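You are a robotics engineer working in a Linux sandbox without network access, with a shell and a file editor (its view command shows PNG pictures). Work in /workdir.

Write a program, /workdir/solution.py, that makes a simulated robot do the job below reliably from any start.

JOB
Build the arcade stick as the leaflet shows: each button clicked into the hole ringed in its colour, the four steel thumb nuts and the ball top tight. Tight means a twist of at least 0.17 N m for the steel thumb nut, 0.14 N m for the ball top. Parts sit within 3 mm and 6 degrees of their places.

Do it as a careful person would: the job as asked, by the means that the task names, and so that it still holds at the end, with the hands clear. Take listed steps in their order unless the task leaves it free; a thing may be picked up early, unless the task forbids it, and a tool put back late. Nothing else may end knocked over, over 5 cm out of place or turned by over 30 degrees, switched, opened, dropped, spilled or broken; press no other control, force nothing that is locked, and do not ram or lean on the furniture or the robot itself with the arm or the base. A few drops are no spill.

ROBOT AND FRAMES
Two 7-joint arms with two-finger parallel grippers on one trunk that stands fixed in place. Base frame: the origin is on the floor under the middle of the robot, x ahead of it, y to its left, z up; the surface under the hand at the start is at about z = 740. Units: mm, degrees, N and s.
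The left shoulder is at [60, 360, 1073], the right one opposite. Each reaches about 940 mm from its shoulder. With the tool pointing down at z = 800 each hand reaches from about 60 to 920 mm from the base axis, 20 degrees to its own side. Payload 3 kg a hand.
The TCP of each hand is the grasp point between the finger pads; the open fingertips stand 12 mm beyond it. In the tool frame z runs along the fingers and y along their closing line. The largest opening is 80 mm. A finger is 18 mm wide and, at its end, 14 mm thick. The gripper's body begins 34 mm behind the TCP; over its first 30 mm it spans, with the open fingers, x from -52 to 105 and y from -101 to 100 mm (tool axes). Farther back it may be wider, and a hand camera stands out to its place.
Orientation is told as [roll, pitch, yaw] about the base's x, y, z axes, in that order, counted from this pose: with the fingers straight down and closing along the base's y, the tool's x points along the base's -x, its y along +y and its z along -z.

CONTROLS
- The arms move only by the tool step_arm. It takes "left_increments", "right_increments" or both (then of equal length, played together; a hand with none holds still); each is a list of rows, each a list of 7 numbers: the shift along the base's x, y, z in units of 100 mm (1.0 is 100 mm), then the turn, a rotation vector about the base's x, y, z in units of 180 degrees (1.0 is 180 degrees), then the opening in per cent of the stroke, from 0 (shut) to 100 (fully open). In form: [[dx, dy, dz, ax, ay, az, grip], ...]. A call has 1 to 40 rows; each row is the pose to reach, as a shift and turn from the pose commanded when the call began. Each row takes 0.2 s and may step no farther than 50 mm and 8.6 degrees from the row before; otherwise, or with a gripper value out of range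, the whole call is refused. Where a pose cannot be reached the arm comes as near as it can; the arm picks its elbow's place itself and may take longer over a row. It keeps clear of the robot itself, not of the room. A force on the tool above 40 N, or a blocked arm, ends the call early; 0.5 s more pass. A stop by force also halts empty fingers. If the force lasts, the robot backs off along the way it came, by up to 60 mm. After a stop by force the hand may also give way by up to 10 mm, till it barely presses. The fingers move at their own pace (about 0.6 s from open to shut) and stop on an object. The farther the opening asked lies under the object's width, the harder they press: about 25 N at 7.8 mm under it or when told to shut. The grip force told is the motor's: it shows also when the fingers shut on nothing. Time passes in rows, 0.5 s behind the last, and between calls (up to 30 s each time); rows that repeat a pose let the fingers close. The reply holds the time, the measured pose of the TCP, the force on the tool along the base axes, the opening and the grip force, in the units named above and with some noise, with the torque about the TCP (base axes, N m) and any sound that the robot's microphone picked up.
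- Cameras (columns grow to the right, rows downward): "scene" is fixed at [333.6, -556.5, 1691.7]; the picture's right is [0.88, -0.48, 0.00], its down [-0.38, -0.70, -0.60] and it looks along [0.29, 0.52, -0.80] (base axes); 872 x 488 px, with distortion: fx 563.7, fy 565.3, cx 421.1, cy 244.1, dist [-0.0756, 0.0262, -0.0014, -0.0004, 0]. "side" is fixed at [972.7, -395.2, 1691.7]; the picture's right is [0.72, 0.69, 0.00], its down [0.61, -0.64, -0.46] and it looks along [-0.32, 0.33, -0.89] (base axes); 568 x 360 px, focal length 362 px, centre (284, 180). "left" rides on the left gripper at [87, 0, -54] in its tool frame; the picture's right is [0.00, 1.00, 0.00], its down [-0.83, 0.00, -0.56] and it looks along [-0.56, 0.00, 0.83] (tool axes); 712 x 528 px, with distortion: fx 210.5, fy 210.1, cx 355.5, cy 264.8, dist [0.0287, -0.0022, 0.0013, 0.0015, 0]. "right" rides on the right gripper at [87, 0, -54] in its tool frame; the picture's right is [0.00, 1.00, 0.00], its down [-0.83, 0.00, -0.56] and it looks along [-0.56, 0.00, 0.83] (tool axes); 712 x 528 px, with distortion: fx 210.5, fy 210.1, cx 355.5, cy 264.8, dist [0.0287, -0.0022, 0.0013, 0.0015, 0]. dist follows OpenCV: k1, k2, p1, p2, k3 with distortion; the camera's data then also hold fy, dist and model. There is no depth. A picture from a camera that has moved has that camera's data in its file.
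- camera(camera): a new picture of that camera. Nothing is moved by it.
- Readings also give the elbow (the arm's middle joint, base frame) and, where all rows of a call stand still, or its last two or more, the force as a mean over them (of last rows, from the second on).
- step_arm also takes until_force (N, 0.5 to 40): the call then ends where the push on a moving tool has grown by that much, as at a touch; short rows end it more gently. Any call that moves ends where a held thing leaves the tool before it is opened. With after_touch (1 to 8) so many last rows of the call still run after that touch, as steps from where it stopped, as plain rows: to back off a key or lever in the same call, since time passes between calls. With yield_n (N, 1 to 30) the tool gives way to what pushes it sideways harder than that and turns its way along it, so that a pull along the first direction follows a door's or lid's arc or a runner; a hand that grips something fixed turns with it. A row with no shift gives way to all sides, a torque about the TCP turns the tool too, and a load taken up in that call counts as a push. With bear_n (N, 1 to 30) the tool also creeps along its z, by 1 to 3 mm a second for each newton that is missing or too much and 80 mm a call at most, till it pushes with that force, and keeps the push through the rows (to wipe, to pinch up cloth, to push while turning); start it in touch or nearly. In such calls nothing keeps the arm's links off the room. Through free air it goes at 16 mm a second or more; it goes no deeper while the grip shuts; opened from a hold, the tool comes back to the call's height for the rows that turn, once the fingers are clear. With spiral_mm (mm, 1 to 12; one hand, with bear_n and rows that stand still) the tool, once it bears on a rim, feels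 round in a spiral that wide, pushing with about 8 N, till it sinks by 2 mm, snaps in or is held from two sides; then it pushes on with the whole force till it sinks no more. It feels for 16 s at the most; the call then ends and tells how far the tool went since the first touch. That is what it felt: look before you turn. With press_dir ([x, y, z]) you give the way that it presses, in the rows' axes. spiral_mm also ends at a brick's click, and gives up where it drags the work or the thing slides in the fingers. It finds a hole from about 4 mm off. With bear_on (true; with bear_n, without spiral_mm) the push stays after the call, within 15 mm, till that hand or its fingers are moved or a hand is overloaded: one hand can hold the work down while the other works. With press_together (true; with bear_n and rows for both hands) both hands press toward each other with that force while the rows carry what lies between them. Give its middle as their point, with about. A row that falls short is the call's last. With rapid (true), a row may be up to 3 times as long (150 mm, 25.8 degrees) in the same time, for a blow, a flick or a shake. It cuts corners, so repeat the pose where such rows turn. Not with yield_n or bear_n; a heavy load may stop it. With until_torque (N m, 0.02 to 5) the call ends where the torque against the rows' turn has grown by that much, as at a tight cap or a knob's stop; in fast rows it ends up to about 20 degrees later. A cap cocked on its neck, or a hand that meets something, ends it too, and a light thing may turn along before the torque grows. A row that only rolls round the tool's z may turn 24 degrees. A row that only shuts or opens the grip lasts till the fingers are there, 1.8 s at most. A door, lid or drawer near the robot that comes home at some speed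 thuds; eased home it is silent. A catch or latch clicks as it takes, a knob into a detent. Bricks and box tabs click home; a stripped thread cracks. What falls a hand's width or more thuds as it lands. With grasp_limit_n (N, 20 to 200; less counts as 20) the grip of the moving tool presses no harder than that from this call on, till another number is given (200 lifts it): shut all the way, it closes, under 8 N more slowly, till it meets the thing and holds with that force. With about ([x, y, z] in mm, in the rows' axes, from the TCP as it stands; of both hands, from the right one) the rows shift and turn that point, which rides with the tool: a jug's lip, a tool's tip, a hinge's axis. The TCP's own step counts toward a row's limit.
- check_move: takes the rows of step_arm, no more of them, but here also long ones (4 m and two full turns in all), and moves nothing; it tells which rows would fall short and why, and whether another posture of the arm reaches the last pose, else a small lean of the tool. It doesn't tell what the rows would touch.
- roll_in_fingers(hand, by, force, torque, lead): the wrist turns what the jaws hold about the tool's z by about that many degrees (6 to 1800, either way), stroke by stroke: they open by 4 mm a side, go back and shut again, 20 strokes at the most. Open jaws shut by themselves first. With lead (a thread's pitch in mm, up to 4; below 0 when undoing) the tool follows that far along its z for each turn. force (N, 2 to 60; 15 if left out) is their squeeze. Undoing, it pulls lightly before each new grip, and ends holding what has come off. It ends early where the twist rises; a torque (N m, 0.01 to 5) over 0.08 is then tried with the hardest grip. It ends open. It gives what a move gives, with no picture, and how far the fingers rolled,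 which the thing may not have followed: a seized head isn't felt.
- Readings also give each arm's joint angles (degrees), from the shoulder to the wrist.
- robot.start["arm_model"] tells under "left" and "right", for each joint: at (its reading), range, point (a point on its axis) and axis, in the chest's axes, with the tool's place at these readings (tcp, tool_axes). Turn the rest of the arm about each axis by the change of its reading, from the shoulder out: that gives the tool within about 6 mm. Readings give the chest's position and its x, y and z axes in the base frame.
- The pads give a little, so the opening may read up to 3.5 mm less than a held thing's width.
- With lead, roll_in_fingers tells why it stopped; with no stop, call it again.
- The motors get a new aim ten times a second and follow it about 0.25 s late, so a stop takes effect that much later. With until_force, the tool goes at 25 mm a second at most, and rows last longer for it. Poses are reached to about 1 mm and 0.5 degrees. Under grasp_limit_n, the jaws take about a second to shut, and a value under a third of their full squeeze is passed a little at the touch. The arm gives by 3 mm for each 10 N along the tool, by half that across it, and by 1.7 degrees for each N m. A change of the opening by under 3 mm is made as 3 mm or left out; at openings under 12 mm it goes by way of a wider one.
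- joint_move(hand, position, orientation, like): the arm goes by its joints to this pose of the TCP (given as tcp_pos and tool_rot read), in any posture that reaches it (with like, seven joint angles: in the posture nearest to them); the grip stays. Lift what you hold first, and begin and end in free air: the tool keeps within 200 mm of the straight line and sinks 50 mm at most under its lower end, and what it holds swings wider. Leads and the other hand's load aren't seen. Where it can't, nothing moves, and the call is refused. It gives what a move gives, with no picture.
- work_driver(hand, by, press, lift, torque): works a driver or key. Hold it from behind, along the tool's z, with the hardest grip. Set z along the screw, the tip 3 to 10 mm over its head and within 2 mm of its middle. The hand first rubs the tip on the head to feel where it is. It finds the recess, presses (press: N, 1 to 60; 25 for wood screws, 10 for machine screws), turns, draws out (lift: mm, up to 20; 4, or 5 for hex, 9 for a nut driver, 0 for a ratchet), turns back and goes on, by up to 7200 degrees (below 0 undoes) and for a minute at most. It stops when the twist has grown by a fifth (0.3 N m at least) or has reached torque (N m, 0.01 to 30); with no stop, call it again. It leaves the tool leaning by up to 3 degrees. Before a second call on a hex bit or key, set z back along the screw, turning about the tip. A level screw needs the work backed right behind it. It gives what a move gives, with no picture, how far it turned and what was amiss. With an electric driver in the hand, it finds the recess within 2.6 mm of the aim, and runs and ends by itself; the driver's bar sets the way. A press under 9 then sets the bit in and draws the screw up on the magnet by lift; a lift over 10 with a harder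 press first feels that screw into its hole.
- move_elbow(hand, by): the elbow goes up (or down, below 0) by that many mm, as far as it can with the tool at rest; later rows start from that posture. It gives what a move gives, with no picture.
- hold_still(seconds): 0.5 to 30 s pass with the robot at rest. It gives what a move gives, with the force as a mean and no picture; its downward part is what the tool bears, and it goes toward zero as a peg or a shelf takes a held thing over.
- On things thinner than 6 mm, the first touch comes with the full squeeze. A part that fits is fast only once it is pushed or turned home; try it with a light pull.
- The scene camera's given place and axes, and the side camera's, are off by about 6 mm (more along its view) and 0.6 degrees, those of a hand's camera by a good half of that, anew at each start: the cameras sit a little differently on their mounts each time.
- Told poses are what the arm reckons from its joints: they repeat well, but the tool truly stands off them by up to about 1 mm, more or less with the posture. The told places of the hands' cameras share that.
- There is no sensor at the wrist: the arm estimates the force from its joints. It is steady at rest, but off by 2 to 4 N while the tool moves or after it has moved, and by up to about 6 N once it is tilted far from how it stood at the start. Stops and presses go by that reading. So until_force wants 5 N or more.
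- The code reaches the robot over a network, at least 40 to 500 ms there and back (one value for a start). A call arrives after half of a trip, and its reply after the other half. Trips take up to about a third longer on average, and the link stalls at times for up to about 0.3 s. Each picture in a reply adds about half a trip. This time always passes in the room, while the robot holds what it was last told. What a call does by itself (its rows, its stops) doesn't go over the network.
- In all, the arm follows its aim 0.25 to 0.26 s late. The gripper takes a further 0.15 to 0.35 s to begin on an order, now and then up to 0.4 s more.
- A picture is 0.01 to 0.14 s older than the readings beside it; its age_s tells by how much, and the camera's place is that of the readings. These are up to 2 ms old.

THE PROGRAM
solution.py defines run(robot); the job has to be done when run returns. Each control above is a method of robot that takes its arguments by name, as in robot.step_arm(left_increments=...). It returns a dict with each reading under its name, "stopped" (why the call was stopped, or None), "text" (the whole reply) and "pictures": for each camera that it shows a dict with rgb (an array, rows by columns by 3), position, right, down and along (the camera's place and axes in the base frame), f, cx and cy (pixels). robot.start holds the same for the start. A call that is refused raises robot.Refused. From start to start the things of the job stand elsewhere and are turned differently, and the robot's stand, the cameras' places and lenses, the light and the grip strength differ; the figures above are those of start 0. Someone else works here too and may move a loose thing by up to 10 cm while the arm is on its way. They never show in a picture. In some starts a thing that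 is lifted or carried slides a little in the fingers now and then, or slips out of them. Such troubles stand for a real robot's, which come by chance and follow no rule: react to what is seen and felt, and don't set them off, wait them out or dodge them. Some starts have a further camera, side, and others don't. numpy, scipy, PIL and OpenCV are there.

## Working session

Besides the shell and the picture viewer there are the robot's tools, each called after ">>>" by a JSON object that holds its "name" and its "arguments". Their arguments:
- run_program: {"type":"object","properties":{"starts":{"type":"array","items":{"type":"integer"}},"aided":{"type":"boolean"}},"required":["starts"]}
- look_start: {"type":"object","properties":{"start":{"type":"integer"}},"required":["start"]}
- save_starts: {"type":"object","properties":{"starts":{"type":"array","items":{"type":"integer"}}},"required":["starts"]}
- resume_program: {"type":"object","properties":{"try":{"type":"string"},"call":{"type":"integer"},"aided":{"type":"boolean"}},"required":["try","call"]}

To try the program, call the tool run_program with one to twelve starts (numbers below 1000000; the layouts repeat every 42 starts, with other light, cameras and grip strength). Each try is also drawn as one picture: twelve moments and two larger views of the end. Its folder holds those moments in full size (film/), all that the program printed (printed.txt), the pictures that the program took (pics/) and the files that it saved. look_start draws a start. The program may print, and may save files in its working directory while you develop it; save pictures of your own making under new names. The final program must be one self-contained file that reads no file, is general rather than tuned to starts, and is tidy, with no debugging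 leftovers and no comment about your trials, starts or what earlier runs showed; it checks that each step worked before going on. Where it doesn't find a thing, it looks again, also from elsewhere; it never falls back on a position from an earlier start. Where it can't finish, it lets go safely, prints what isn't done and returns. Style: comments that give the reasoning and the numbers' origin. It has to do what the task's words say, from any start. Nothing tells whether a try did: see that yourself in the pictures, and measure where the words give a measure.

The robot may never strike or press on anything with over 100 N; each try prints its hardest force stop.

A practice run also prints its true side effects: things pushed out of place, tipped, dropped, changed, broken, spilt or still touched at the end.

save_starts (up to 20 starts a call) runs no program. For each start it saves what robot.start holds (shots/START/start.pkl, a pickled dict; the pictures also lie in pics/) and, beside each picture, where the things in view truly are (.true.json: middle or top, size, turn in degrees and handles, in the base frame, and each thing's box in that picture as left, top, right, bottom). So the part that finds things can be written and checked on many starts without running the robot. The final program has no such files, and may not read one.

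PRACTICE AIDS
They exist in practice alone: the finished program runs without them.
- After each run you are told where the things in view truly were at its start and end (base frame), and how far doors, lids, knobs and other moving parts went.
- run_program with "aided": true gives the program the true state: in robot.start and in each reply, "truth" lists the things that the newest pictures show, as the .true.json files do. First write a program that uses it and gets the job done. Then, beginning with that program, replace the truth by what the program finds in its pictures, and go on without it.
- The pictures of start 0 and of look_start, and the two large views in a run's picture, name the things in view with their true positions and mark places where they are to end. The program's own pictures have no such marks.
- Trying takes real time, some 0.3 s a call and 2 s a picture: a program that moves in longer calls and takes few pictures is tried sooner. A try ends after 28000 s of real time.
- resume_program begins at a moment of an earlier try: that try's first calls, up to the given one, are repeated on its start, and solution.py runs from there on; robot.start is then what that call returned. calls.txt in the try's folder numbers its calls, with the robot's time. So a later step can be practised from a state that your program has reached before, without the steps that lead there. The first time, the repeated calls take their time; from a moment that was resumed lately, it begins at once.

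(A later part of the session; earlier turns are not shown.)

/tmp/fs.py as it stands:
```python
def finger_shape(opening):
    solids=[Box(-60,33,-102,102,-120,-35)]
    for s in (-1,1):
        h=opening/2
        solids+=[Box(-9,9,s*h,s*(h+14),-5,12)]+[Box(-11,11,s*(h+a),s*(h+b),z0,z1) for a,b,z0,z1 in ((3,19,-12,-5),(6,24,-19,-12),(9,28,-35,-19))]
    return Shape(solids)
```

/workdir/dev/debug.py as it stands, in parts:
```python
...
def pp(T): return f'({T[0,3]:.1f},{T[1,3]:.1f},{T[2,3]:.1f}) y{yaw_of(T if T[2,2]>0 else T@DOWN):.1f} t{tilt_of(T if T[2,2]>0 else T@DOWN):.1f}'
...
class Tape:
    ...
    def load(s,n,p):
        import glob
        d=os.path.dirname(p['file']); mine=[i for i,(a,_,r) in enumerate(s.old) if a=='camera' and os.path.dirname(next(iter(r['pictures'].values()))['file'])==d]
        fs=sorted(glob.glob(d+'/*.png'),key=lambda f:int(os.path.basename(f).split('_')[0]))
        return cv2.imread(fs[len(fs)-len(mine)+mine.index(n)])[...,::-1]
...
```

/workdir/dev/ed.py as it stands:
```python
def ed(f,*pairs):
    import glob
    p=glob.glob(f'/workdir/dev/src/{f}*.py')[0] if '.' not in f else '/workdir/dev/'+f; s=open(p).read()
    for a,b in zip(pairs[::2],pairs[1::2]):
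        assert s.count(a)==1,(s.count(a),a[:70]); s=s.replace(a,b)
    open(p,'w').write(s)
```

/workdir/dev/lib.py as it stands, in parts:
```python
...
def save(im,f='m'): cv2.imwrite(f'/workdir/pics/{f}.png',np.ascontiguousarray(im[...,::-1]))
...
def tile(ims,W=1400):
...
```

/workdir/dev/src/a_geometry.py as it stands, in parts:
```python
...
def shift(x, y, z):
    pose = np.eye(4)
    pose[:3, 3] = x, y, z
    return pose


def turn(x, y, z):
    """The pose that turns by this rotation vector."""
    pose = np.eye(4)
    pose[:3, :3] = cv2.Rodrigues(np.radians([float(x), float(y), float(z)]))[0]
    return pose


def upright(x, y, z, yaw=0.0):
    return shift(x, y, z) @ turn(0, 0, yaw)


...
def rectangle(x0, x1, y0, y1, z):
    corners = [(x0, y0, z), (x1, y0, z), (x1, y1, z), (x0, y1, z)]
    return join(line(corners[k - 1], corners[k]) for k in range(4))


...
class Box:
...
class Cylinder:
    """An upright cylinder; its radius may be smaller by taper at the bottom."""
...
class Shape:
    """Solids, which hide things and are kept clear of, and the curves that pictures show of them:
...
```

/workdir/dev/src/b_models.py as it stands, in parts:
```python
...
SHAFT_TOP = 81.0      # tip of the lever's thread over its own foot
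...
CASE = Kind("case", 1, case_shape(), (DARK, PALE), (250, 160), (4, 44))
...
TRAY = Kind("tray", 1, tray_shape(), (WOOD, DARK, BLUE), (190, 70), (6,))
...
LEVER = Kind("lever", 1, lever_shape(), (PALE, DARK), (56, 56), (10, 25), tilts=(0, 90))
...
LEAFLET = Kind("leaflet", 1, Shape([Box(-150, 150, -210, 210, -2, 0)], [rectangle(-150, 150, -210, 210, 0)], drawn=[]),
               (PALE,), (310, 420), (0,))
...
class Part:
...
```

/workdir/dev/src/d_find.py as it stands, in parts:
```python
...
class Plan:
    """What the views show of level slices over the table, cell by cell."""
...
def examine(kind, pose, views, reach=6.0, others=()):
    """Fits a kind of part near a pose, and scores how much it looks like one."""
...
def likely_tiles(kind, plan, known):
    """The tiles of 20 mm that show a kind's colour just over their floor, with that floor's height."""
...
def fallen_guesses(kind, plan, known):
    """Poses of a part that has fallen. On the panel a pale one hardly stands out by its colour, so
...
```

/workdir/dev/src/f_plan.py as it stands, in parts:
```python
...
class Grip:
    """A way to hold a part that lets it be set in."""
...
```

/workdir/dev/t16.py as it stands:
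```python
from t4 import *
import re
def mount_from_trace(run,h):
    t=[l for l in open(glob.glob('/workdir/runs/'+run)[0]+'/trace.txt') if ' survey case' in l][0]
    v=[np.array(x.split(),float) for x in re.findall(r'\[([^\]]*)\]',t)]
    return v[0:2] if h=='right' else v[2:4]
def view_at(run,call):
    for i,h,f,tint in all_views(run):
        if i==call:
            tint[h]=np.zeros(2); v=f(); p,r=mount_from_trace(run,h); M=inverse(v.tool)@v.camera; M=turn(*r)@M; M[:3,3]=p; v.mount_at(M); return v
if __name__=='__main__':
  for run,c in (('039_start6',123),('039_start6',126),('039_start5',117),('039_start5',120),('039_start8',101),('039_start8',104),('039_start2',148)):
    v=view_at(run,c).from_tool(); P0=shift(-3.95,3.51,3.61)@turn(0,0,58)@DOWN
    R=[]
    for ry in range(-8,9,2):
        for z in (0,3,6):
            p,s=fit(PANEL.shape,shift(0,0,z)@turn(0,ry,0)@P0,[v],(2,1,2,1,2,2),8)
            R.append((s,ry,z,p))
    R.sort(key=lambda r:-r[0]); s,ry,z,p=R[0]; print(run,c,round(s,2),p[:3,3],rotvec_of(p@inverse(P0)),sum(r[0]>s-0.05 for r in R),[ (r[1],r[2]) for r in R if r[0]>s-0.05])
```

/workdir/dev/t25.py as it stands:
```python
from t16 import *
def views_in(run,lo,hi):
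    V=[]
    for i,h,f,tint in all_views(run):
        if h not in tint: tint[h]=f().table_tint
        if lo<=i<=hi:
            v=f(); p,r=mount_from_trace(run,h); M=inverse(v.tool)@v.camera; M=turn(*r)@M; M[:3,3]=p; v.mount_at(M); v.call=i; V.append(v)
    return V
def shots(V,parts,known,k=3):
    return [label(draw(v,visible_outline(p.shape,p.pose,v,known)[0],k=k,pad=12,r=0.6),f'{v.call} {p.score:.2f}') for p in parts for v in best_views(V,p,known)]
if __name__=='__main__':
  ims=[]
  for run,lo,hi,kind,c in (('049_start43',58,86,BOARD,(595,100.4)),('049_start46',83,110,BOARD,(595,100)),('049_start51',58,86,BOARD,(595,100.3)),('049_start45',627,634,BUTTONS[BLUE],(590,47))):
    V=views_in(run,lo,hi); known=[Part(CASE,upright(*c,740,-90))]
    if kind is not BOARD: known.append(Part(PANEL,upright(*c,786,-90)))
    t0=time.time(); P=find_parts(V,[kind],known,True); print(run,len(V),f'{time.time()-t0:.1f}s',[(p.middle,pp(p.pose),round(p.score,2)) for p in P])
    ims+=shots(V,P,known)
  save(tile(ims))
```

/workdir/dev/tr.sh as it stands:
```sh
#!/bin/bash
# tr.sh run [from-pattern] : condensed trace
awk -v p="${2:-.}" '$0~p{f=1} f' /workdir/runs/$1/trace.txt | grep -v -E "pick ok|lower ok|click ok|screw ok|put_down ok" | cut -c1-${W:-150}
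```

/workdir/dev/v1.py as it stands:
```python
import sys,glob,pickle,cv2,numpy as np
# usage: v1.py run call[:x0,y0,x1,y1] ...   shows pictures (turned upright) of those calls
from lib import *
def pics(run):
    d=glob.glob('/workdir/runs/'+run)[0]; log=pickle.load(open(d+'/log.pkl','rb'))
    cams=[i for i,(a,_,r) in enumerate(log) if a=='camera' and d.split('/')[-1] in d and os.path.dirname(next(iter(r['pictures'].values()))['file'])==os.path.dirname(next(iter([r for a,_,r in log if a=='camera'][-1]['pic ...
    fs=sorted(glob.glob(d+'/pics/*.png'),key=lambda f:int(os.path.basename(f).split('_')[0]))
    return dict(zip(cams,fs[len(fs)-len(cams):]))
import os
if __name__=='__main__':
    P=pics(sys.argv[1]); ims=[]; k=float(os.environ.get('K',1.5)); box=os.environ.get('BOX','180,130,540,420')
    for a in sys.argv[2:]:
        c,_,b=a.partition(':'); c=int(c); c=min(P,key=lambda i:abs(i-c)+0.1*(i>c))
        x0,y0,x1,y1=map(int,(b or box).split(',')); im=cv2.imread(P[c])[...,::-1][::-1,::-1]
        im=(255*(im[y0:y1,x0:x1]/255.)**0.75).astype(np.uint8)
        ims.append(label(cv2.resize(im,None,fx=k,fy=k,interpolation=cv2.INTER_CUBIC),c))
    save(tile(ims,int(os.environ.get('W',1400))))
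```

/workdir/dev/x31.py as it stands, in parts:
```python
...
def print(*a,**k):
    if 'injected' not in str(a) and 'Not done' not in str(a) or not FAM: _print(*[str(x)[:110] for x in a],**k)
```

>>> {"name": "run_program", "arguments": {"starts": [53,56,57,58]}}

```text
start 53: the program ran to its end; ended at 1664 s after 806 calls; force stops 0; side effects: none; picture: runs/056_start53/film.png
truly, at the start (base frame, mm): lever unit middle [763.0, 154.0, 780.0], turned -83.0 degrees; encoder board middle [745.0, 0.0, 761.0], turned -90.0 degrees; shaft sleeve middle [701.0, 4.0, 757.0], turned 135.0 degrees; dust washer middle [745.0, -111.0, 757.0], turned -90.0 degrees; control panel middle [689.0, 301.0, 768.0], turned -8.0 degrees; steel thumb nut middle [447.0, -221.0, 746.0], turned -69.0 degrees; steel thumb nut middle [723.0, -178.0, 746.0], turned 56.0 degrees; steel thumb nut middle [409.0, -355.0, 746.0], turned 27.0 degrees; steel thumb nut middle [668.0, -271.0, 746.0], turned -8.0 degrees; red arcade button middle [864.0, -309.0, 755.0], turned -110.0 degrees; yellow arcade button middle [648.0, -179.0, 755.0], turned 27.0 degrees; blue arcade button middle [658.0, -378.0, 755.0], turned 33.0 degrees; white arcade button middle [802.0, -281.0, 755.0], turned 81.0 degrees; blue arcade button middle [738.0, -356.0, 755.0], turned 133.0 degrees; white arcade button middle [571.0, -172.0, 755.0], turned -60.0 degrees; red arcade button middle [490.0, -394.0, 755.0], turned -72.0 degrees
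truly, at the end (base frame, mm): lever unit middle [591.0, 79.0, 786.0], turned -90.0 degrees; encoder board middle [588.0, -41.0, 760.0], turned -91.0 degrees; shaft sleeve middle [590.0, 80.0, 801.0], turned -151.0 degrees; dust washer middle [591.0, 80.0, 791.0], turned -136.0 degrees; control panel middle [593.0, 3.0, 788.0], turned -91.0 degrees; steel thumb nut middle [528.0, 117.0, 796.0], turned 80.0 degrees; steel thumb nut middle [658.0, -110.0, 796.0], turned 155.0 degrees; steel thumb nut middle [524.0, -107.0, 796.0], turned 49.0 degrees; steel thumb nut middle [662.0, 114.0, 796.0], turned 70.0 degrees; red arcade button middle [574.0, -54.0, 784.0], turned -126.0 degrees; yellow arcade button middle [567.0, -92.0, 784.0], turned -4.0 degrees; blue arcade button middle [612.0, -55.0, 784.0], turned 77.0 degrees; white arcade button middle [605.0, -93.0, 784.0], turned 156.0 degrees; blue arcade button middle [563.0, 22.0, 784.0], turned 101.0 degrees; white arcade button middle [575.0, -16.0, 784.0], turned -1.0 degrees; red arcade button middle [601.0, 21.0, 784.0], turned -58.0 degrees
The arcade stick is built.
calls 807 real 1448 cpu 41

start 56: the program ran to its end; ended at 1585 s after 758 calls; force stops 0; side effects: none; picture: runs/056_start56/film.png
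truly, at the start (base frame, mm): lever unit middle [745.0, 135.0, 780.0], turned -93.0 degrees; encoder board middle [740.0, 4.0, 761.0], turned -85.0 degrees; shaft sleeve middle [685.0, -246.0, 757.0], turned 49.0 degrees; dust washer middle [751.0, -106.0, 757.0], turned -85.0 degrees; control panel middle [531.0, 271.0, 768.0], turned 14.0 degrees; steel thumb nut middle [766.0, -224.0, 746.0], turned -104.0 degrees; steel thumb nut middle [573.0, -406.0, 746.0], turned 32.0 degrees; steel thumb nut middle [548.0, -245.0, 746.0], turned -37.0 degrees; steel thumb nut middle [725.0, -214.0, 746.0], turned -84.0 degrees; red arcade button middle [390.0, -357.0, 755.0], turned -21.0 degrees; yellow arcade button middle [504.0, -192.0, 755.0], turned -83.0 degrees; blue arcade button middle [374.0, -143.0, 755.0], turned 116.0 degrees; white arcade button middle [449.0, -11.0, 755.0], turned 142.0 degrees; blue arcade button middle [302.0, -193.0, 755.0], turned 112.0 degrees; white arcade button middle [585.0, -175.0, 755.0], turned 110.0 degrees; red arcade button middle [661.0, -354.0, 755.0], turned 1.0 degrees
truly, at the end (base frame, mm): lever unit middle [589.0, 74.0, 786.0], turned -90.0 degrees; encoder board middle [587.0, -47.0, 760.0], turned -91.0 degrees; shaft sleeve middle [589.0, 74.0, 801.0], turned 21.0 degrees; dust washer middle [589.0, 74.0, 791.0], turned -132.0 degrees; control panel middle [592.0, -2.0, 788.0], turned -91.0 degrees; steel thumb nut middle [524.0, -113.0, 796.0], turned 74.0 degrees; steel thumb nut middle [658.0, -115.0, 796.0], turned -170.0 degrees; steel thumb nut middle [527.0, 111.0, 796.0], turned 78.0 degrees; steel thumb nut middle [661.0, 109.0, 796.0], turned 122.0 degrees; red arcade button middle [600.0, 16.0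, 784.0], turned -7.0 degrees; yellow arcade button middle [612.0, -22.0, 784.0], turned -54.0 degrees; blue arcade button middle [611.0, -60.0, 784.0], turned 129.0 degrees; white arcade button middle [574.0, -22.0, 784.0], turned 126.0 degrees; blue arcade button middle [562.0, 17.0, 784.0], turned 52.0 degrees; white arcade button middle [605.0, -98.0, 784.0], turned 125.0 degrees; red arcade button middle [573.0, -60.0, 784.0], turned 91.0 degrees
The arcade stick is built.
calls 759 real 1329 cpu 40

start 57: the program ran to its end; ended at 500 s after 202 calls; force stops 0; side effects: none; picture: runs/056_start57/film.png
truly, at the start (base frame, mm): lever unit middle [748.0, 117.0, 780.0], turned -78.0 degrees; encoder board middle [723.0, -12.0, 757.0], turned -85.0 degrees; shaft sleeve middle [697.0, -89.0, 757.0], turned 173.0 degrees; dust washer middle [757.0, -135.0, 757.0], turned -86.0 degrees; control panel middle [614.0, 308.0, 768.0], turned -18.0 degrees; steel thumb nut middle [437.0, -75.0, 746.0], turned 142.0 degrees; steel thumb nut middle [678.0, -275.0, 746.0], turned 104.0 degrees; steel thumb nut middle [619.0, -287.0, 746.0], turned -107.0 degrees; steel thumb nut middle [660.0, -413.0, 746.0], turned -135.0 degrees; red arcade button middle [565.0, -195.0, 755.0], turned 80.0 degrees; yellow arcade button middle [654.0, -355.0, 755.0], turned 95.0 degrees; blue arcade button middle [730.0, -419.0, 755.0], turned -118.0 degrees; white arcade button middle [738.0, -242.0, 755.0], turned 56.0 degrees; blue arcade button middle [653.0, -207.0, 755.0], turned 51.0 degrees; white arcade button middle [416.0, 5.0, 755.0], turned 147.0 degrees; red arcade button middle [546.0, -258.0, 755.0], turned -31.0 degrees
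truly, at the end (base frame, mm): lever unit middle [742.0, 19.0, 763.0], turned 83.0 degrees; encoder board middle [590.0, -45.0, 760.0], turned -90.0 degrees; shaft sleeve middle [697.0, -89.0, 757.0], turned 173.0 degrees; dust washer middle [757.0, -128.0, 757.0], turned -87.0 degrees; control panel middle [614.0, 308.0, 768.0], turned -18.0 degrees; steel thumb nut middle [437.0, -75.0, 746.0], turned 142.0 degrees; steel thumb nut middle [678.0, -275.0, 746.0], turned 104.0 degrees; steel thumb nut middle [619.0, -287.0, 746.0], turned -107.0 degrees; steel thumb nut middle [660.0, -413.0, 746.0], turned -135.0 degrees; red arcade button middle [565.0, -195.0, 755.0], turned 80.0 degrees; yellow arcade button middle [654.0, -355.0, 755.0], turned 95.0 degrees; blue arcade button middle [730.0, -419.0, 755.0], turned -118.0 degrees; white arcade button middle [738.0, -242.0, 755.0], turned 56.0 degrees; blue arcade button middle [653.0, -207.0, 755.0], turned 51.0 degrees; white arcade button middle [416.0, 5.0, 755.0], turned 147.0 degrees; red arcade button middle [546.0, -258.0, 755.0], turned -31.0 degrees
board: the fingers read 11.2 mm on the board
lever: the lever has slipped out of the fingers
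Stopped: no loose lever is to be seen.
Not done, still to be set in: 1 x panel, 1 x lever, 2 x red button, 2 x yellow button, 2 x blue button, 2 x wh
calls 203 real 546 cpu 310

start 58: the program ran to its end; ended at 1536 s after 778 calls; force stops 0; side effects: none; picture: runs/056_start58/film.png
truly, at the start (base frame, mm): lever unit middle [749.0, 87.0, 780.0], turned 92.0 degrees; encoder board middle [745.0, -31.0, 757.0], turned -167.0 degrees; shaft sleeve middle [491.0, -272.0, 757.0], turned 50.0 degrees; dust washer middle [760.0, -180.0, 757.0], turned -88.0 degrees; control panel middle [600.0, 257.0, 768.0], turned 18.0 degrees; steel thumb nut middle [748.0, -351.0, 746.0], turned 129.0 degrees; steel thumb nut middle [572.0, -468.0, 746.0], turned -40.0 degrees; steel thumb nut middle [625.0, -448.0, 746.0], turned -6.0 degrees; steel thumb nut middle [907.0, -353.0, 746.0], turned 138.0 degrees; red arcade button middle [812.0, -430.0, 755.0], turned -45.0 degrees; yellow arcade button middle [671.0, -358.0, 755.0], turned 106.0 degrees; blue arcade button middle [654.0, -295.0, 755.0], turned -11.0 degrees; white arcade button middle [372.0, -111.0, 755.0], turned 51.0 degrees; blue arcade button middle [341.0, -237.0, 755.0], turned -170.0 degrees; white arcade button middle [429.0, -211.0, 755.0], turned -119.0 degrees; red arcade button middle [438.0, -56.0, 755.0], turned 23.0 degrees
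truly, at the end (base frame, mm): lever unit middle [589.0, 23.0, 786.0], turned 91.0 degrees; encoder board middle [588.0, -98.0, 760.0], turned -90.0 degrees; shaft sleeve middle [589.0, 23.0, 801.0], turned 72.0 degrees; dust washer middle [589.0, 24.0, 791.0], turned 15.0 degrees; control panel middle [594.0, -53.0, 788.0], turned -90.0 degrees; steel thumb nut middle [659.0, -165.0, 796.0], turned -77.0 degrees; steel thumb nut middle [527.0, 59.0, 796.0], turned 133.0 degrees; steel thumb nut middle [661.0, 59.0, 796.0], turned -170.0 degrees; steel thumb nut middle [525.0, -165.0, 796.0], turned 131.0 degrees; red arcade button middle [575.0, -111.0, 784.0], turned -46.0 degrees; yellow arcade button middle [614.0, -73.0, 784.0], turned 161.0 degrees; blue arcade button middle [564.0, -35.0, 784.0], turned -41.0 degrees; white arcade button middle [576.0, -73.0, 784.0], turned 110.0 degrees; blue arcade button middle [613.0, -111.0, 784.0], turned -155.0 degrees; white arcade button middle [607.0, -149.0, 784.0], turned -75.0 degrees; red arcade button middle [602.0, -35.0, 784.0], turned -83.0 degrees
black button: the fingers read 21.6 mm on the black button
The arcade stick is built.
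calls 779 real 1338 cpu 39
```

View /workdir/runs/056_start53/film.png

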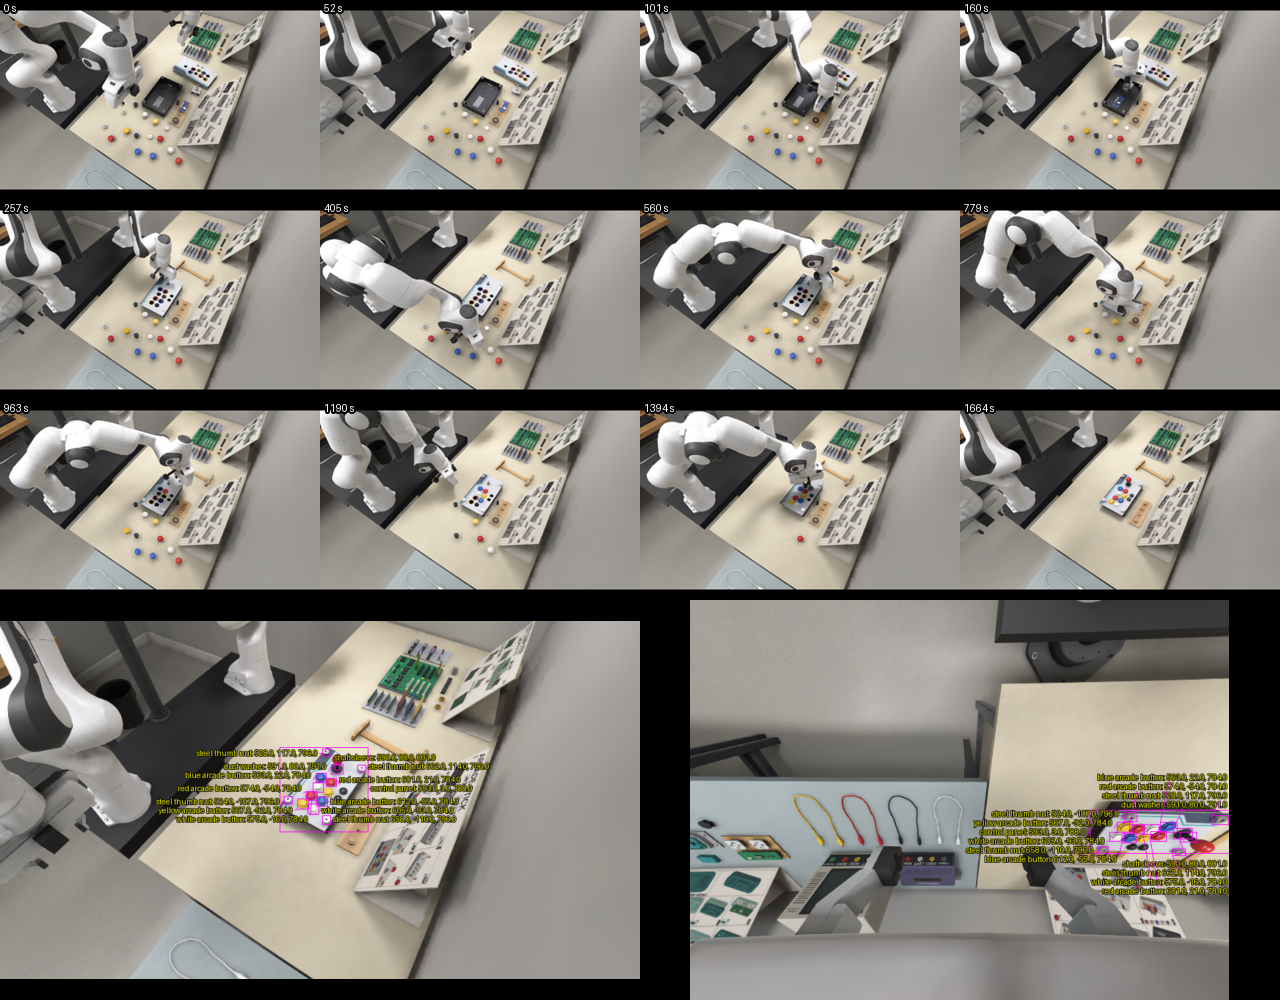

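```bash
cd /workdir/dev; W=170 ./tr.sh 056_start57 | sed -E 's/take_stock .*MISSING/MISSING/' | grep -v lift_elbow; W=170 ./tr.sh 056_start58 | grep -B6 -A12 "21.6 mm" | head -30| sed -E 's/take_stock .*MISSING/MISSING/'
```

```text
44 69s take_stock panel 614,308 0.85; board 725,-11 0.86; ball t 751,-313 1.00; yellow 654,-354 0.83; blue b 730,-418 0.80; black  493,-337 0.80; thumb  661,-413 0.77; sl
44 69s survey case (594.9,0.4,739.6) y-89.9 t0.2 mounts [ 84.2   -0.39 -50.57][-0.02 -0.21  0.1 ] [ 81.57  -5.32 -46.5 ][ 0.37 -0.08 -0.19]
45 69s best_grasp board mounting=True left cost 4.8 w43.2 at (707.5,-12.6,761.5) y4.7 t6.0 to (577.4,-44.6,770.3) y0.1 t15.2
48 93s follow (725.6,-11.6,750.4) y-85.0 t21.0 0.88 True
50 96s follow (725.6,-11.6,750.3) y-85.1 t21.0 0.88 True
53 101s touch left -0.2 (708.5,-13.1,761.2) y4.7 t5.9 F[ 0.  -0.7  0.8]  
54 103s pick TROUBLE the fingers read 11.2 mm on the board
54 103s mount TROUBLE the fingers read 11.2 mm on the board
64 120s take_stock panel 614,308 0.85; ball t 751,-313 1.00; yellow 654,-354 0.83; blue b 730,-418 0.80; black  493,-337 0.80; thumb  661,-413 0.77; sleeve 697,-89 0.77; 
64 120s recover done
65 120s best_grasp board mounting=True left cost 10.2 w43.2 at (690.0,1.3,758.2) y5.5 t6.3 to (578.0,-44.6,770.7) y0.1 t20.2
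68 137s follow (706.0,2.6,744.1) y-84.7 t13.7 0.93 True
70 140s follow (706.1,2.6,743.9) y-84.7 t13.7 0.95 True
73 145s touch left 0.3 (690.9,1.6,757.9) y5.4 t6.1 F[0.4 0.  1.7]  
75 146s fit_held [-16.87   0.    12.41] [-15.52 -15.6   89.17] 0.00 w42.9 f39.5
78 152s check_held [-17.4   -0.    11.92] [-15.86 -15.93  89.13] 1.00 w42.9
78 152s locate (595.1,0.6,739.7) y-89.9 t0.0
80 156s check_held [-17.39  -0.    11.92] [-15.9  -16.47  89.02] 0.85 w42.9
84 163s touch left 3.6 (578.5,-45.0,770.7) y0.2 t20.7 F[-0.3 -0.2  1.2] stop 
88 169s locate (595.1,1.0,739.8) y-89.9 t0.0
88 169s seated board 0.78 [ 0.73 -0.54  0.01] 0.0
88 169s mount ok
89 169s best_grasp lever mounting=True left cost 0.8 w8.8 at (748.1,118.1,801.6) y-48.7 t0.1 to (590.9,77.0,807.8) y-59.9 t0.0
92 176s follow (748.2,116.4,739.2) y11.8 t0.0 0.78 True
94 178s follow (748.2,116.5,739.0) y11.9 t0.0 0.63 True
97 185s touch left 0.4 (748.5,116.5,801.4) y-48.2 t0.1 F[0.6 0.1 0.9]  
99 187s fit_held [ 0.7   0.1  61.92] [  0.01  -0.18 -59.86] 0.47 w8.6 f38.8
101 192s STOP step_arm stopped in row 12 (left hand): the held thing left the tool; the commanded pose is now the measured one
101 192s mount TROUBLE the lever has slipped out of the fingers
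111 209s take_stock panel 614,308 0.85; ball t 751,-313 1.00; yellow 654,-354 0.83; blue b 730,-418 0.80; black  493,-337 0.80; thumb  661,-413 0.77; sleeve 697,-89 0.77;
134 272s take_stock panel 614,308 0.85; ball t 751,-313 1.00; yellow 654,-354 0.83; blue b 730,-418 0.80; black  493,-337 0.80; thumb  661,-413 0.77; sleeve 697,-89 0.77;
134 272s search done
134 272s recover done
156 339s take_stock panel 614,308 0.85; ball t 751,-313 1.00; yellow 654,-354 0.83; blue b 730,-418 0.80; black  493,-337 0.80; thumb  661,-413 0.77; sleeve 697,-89 0.77;
156 339s search done
178 403s take_stock panel 614,308 0.85; ball t 751,-313 1.00; yellow 654,-354 0.83; blue b 730,-418 0.80; black  493,-337 0.80; thumb  661,-413 0.77; sleeve 697,-89 0.77;
178 403s search done
200 465s take_stock panel 614,308 0.85; ball t 751,-313 1.00; yellow 654,-354 0.83; blue b 730,-418 0.80; black  493,-337 0.80; thumb  661,-413 0.77; sleeve 697,-89 0.77;
200 465s search done
200 465s mount TROUBLE no loose lever is to be seen
574 1152s seated yellow button 0.63 [-0.16 -0.21 -0.04] -0.0
574 1152s mount ok
575 1152s best_grasp black button mounting=True right cost 0.8 w18.0 at (390.3,-302.4,776.5) y60.0 t0.0 to (652.1,-45.5,804.6) y14.4 t0.0
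578 1157s follow (390.5,-301.6,739.9) y-0.0 t0.0 0.88 True
580 1160s follow (390.5,-301.6,739.5) y-0.0 t0.0 0.75 True
583 1165s touch left 0.3 (390.5,-301.9,776.8) y60.1 t0.1 F[0.7 0.6 1.7]  
584 1167s pick TROUBLE the fingers read 21.6 mm on the black button
584 1167s mount TROUBLE the fingers read 21.6 mm on the black button
590 1178s lift_elbow [-27. -19.  44. 167.  26.  30.  52.]
595 1186s MISSING []
595 1186s recover done
596 1186s best_grasp black button mounting=True right cost 0.8 w18.0 at (731.4,-445.2,776.1) y45.0 t0.0 to (652.1,-45.5,804.6) y14.4 t0.0
599 1192s follow (731.4,-444.4,739.6) y-0.0 t0.0 0.88 True
601 1195s follow (731.3,-444.5,739.4) y0.0 t0.0 0.74 True
604 1200s touch left 0.4 (731.6,-444.4,776.8) y45.0 t0.2 F[-1.7  2.   1.2] stop 
606 1202s fit_held [ 0.45  0.07 37.66] [ 0.08  0.2  45.02] 0.57 w17.2 f37.6
609 1209s check_held [ 0.45  0.08 37.65] [ 0.08  0.2  45.02] 0.54 w16.7
609 1209s locate (594.0,-53.3,740.4) y-90.5 t0.0
611 1211s check_held [ 0.45  0.08 37.67] [ 0.08  0.2  45.02] 0.49 w16.7
616 1220s touch left 3.6 (652.4,-46.0,807.1) y14.4 t0.2 F[0.4 1.2 1.2] stop 
```

```bash
cd /workdir/dev; K=1.25 BOX=170,100,540,440 python3 v1.py 056_start57 50 57 60 105 108 111
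```

```text
(no output)
```

View /workdir/pics/m.png

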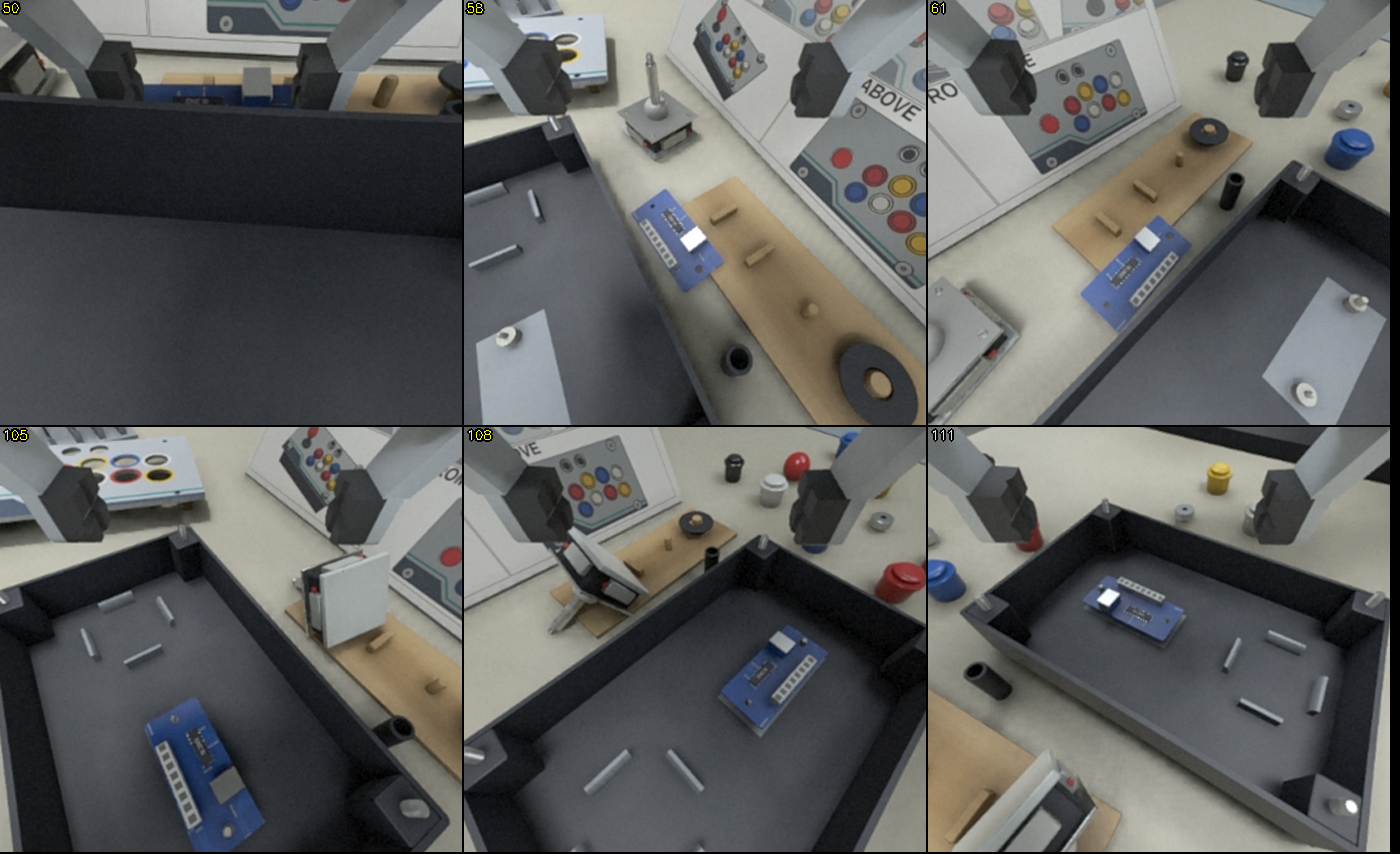

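```bash
cd /workdir/dev; python3 - <<'E'
import pickle,glob,re
L=pickle.load(open('/workdir/runs/056_start58/log.pkl','rb'))
for i in (583,584,585,605,607): r=L[i][2]; print(i,r['right_grip_width'],r['right_finger_force'],r['right_tcp_pos'],r['right_contact_force'],r['time_s'])
L=pickle.load(open('/workdir/runs/056_start57/log.pkl','rb'))
for i in (100,101): r=L[i][2]; print(i,r['left_tcp_pos'],r['left_tool_rot'])
E
grep -h -A3 "best_grasp black" /workdir/runs/05[6]*/trace.txt /workdir/runs/049*/trace.txt | grep -c . ; for r in /workdir/runs/056* /workdir/runs/049*; do awk '/best_grasp/{b=($3=="best_grasp" && $4=="black")} b&&/fit_held|check_held/{printf "%s ", $0 ~ /fit_held/ ? "| " $(NF-1) : $NF}' $r/trace.txt; echo; done; K=4 BOX=300,200,412,310 python3 v1.py 056_start58 580 606 609 611; cp /workdir/pics/m.png /tmp/a.png;  K=3.5 python3 v1.py 056_start57 105:390,180,510,300 108:180,160,320,290; python3 -c "
from lib import *
save(np.vstack([cv2.imread('/tmp/a.png')[...,::-1],cv2.imread('/workdir/pics/m.png')[...,::-1]]))"
```

```text
583 25.3 0.3 [390.5, -301.9, 776.8] [0.7, 0.6, 1.7] 1164.8
584 21.6 37.3 [390.7, -302.2, 776.8] [-0.1, 0.1, 2.4] 1166.7
585 29.5 0.0 [390.7, -302.1, 775.8] [0.5, 0.4, -0.6] 1168.6
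605 17.2 37.6 [731.6, -444.4, 776.9] [-1.5, 2.0, 0.2] 1201.9
607 17.2 37.1 [731.4, -444.6, 801.6] [-0.6, -0.5, -0.6] 1203.7
100 [748.4, 116.5, 826.3] [0.0, 0.0, -48.2]
101 [634.4, 0.4, 857.8] [0.0, 0.1, -59.6]
64
| w17.4 w17.4 w17.4 | w17.4 w17.4 w17.4 
| w17.4 w17.4 w17.4 | w17.4 w17.4 w17.4 

| w17.2 w16.7 w16.7 | w17.2 w17.2 w17.2 

| w17.2 w17.2 w17.2 | w17.2 w17.2 w17.2 


| w17.5 w17.5 w17.5 | w17.3 w17.3 w17.3 

| w17.2 w17.2 w17.2 | w17.2 w17.2 w17.2 
```

View /workdir/pics/m.png

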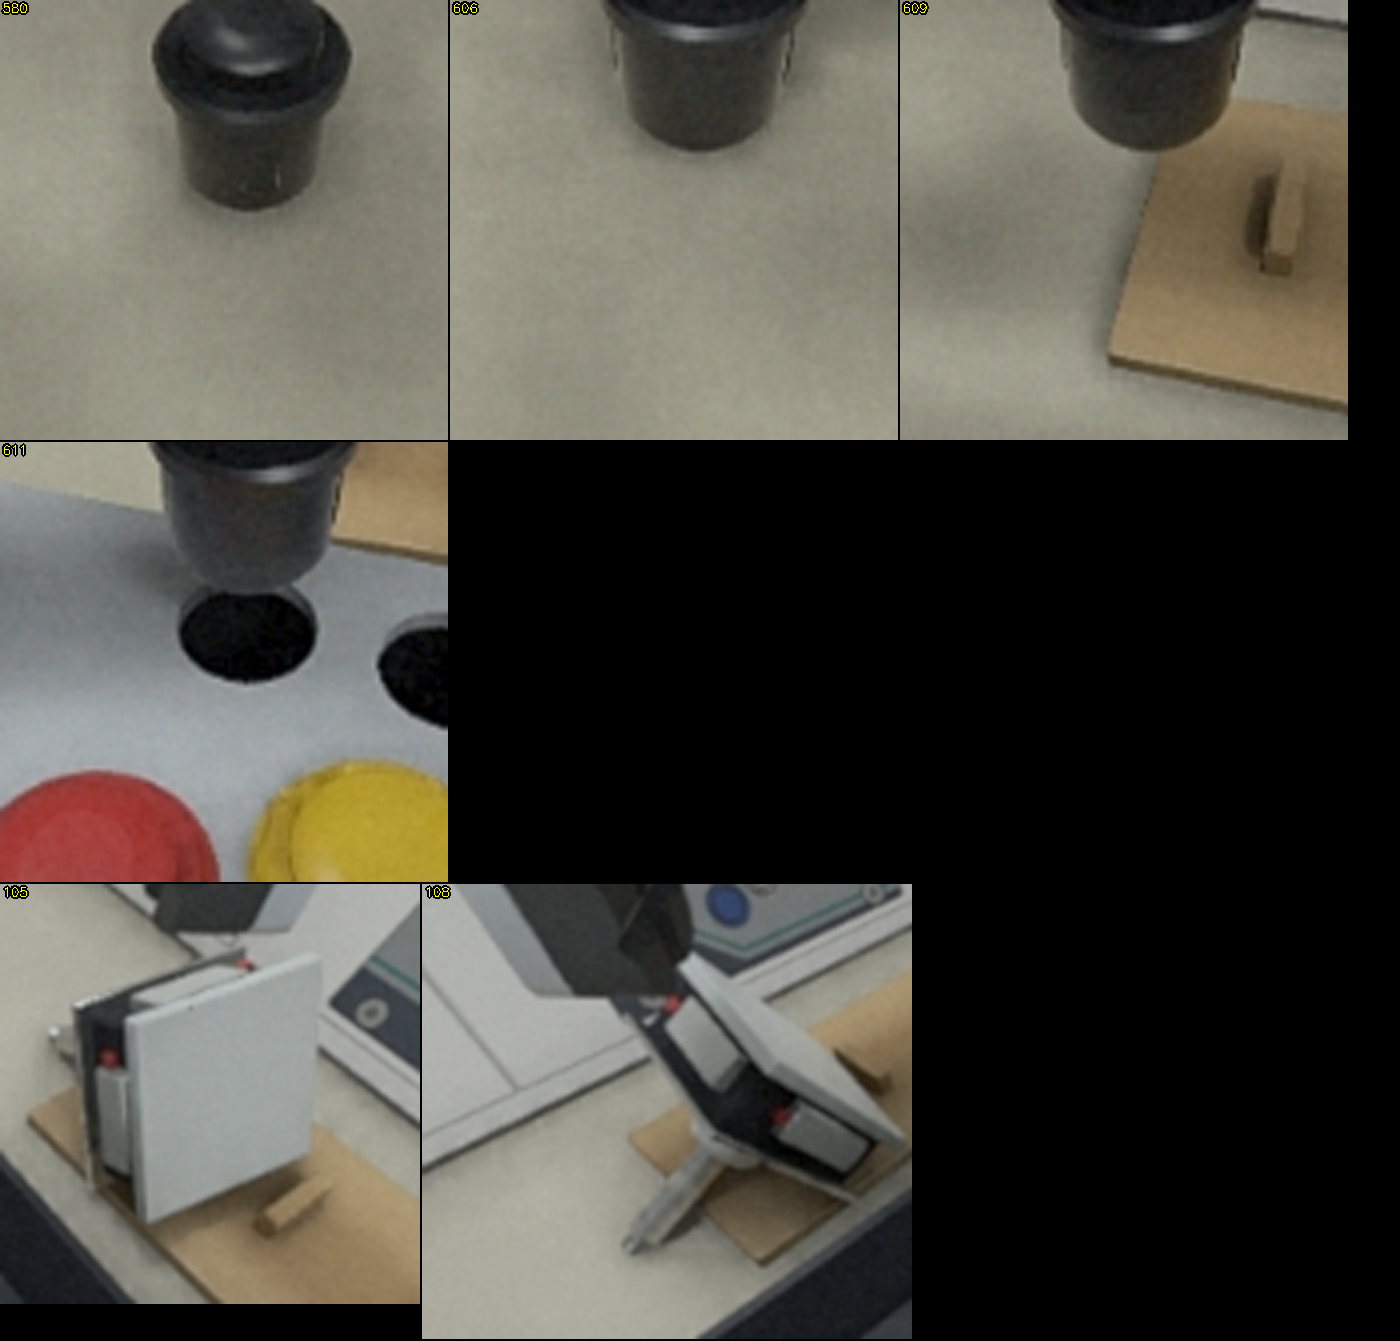

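```bash
cd /workdir/dev; python3 - <<'E'
from ed import ed
ed('b','''    solids = [Box(-28, 28, -28, 28, 0, 25.5), Cylinder(10.5, 25.5, 33), Cylinder(4.5, 33, 73), Cylinder(3, 73, SHAFT_TOP)]
    return Shape(solids, [rectangle(-28, 28, -28, 28, 25.5)], drawn=solids[2:])
''','''    """A box of switches between two plates, the collar, the shaft and its thread."""
    solids = [Box(-28, 28, -28, 28, 0, 25.5), Cylinder(10.5, 25.5, 33), Cylinder(4.5, 33, 73), Cylinder(3, 73, SHAFT_TOP)]
    return Shape(solids, [rectangle(-28, 28, -28, 28, z) for z in (0, 25.5)], drawn=solids[2:])
''','(10, 25), tilts=(0, 90))','(10, 25), tilts=(0, 90, 115, 130))')
ed('f','Grip((0, -14.5, 14.7), 43.2','Grip((0, -14.5, 15), 43.2','Grip((-5, -12.5, 14.7)','Grip((-5, -12.5, 15)')
E
cat > t34.py <<'E'
from t25 import *
V=views_in('056_start57',102,111); known=[Part(CASE,upright(595.1,1,740,-89.9))]; scr=list(known)
known+=[Part(TRAY,upright(752.5,-62,740,94)),Part(LEAFLET,shift(821,0,740)@turn(0,-65,0)@shift(150,0,0))]
plan=Plan(V); K=LEVER; t0=time.time(); print(len(list(likely_tiles(K,plan,known))))
G=fallen_guesses(K,plan,known); print(time.time()-t0); P=sorted([examine(K,g,V,6,scr) for g in G],key=lambda p:-p.score)
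for g in G[:5]: print(pp(g))
for p in P[:4]: print(pp(p.pose),p.middle,round(p.score,2))
save(tile(shots(V,P[:2],scr,3)))
E
python3 t34.py
```

```text
198
45.87959098815918
(588.1,-89.8,800.4) yaw -168.0 tilt 130.0
(647.0,67.2,783.0) yaw -72.0 tilt 115.0
(644.9,93.6,783.0) yaw -48.0 tilt 115.0
(578.3,46.4,774.0) yaw 0.0 tilt 90.0
(592.0,-102.5,783.0) yaw -168.0 tilt 115.0
(557.1,93.7,787.8) yaw 70.6 tilt 114.5 [574.27  88.55 779.67] 0.03
(610.7,109.2,781.3) yaw -13.1 tilt 116.7 [603.06  93.36 772.49] 0.02
(603.0,109.0,782.5) yaw -17.5 tilt 112.0 [596.81  91.78 775.09] 0.02
(575.8,9.9,785.6) yaw 0.2 tilt 111.3 [576.58  -8.47 778.5 ] 0.02
```

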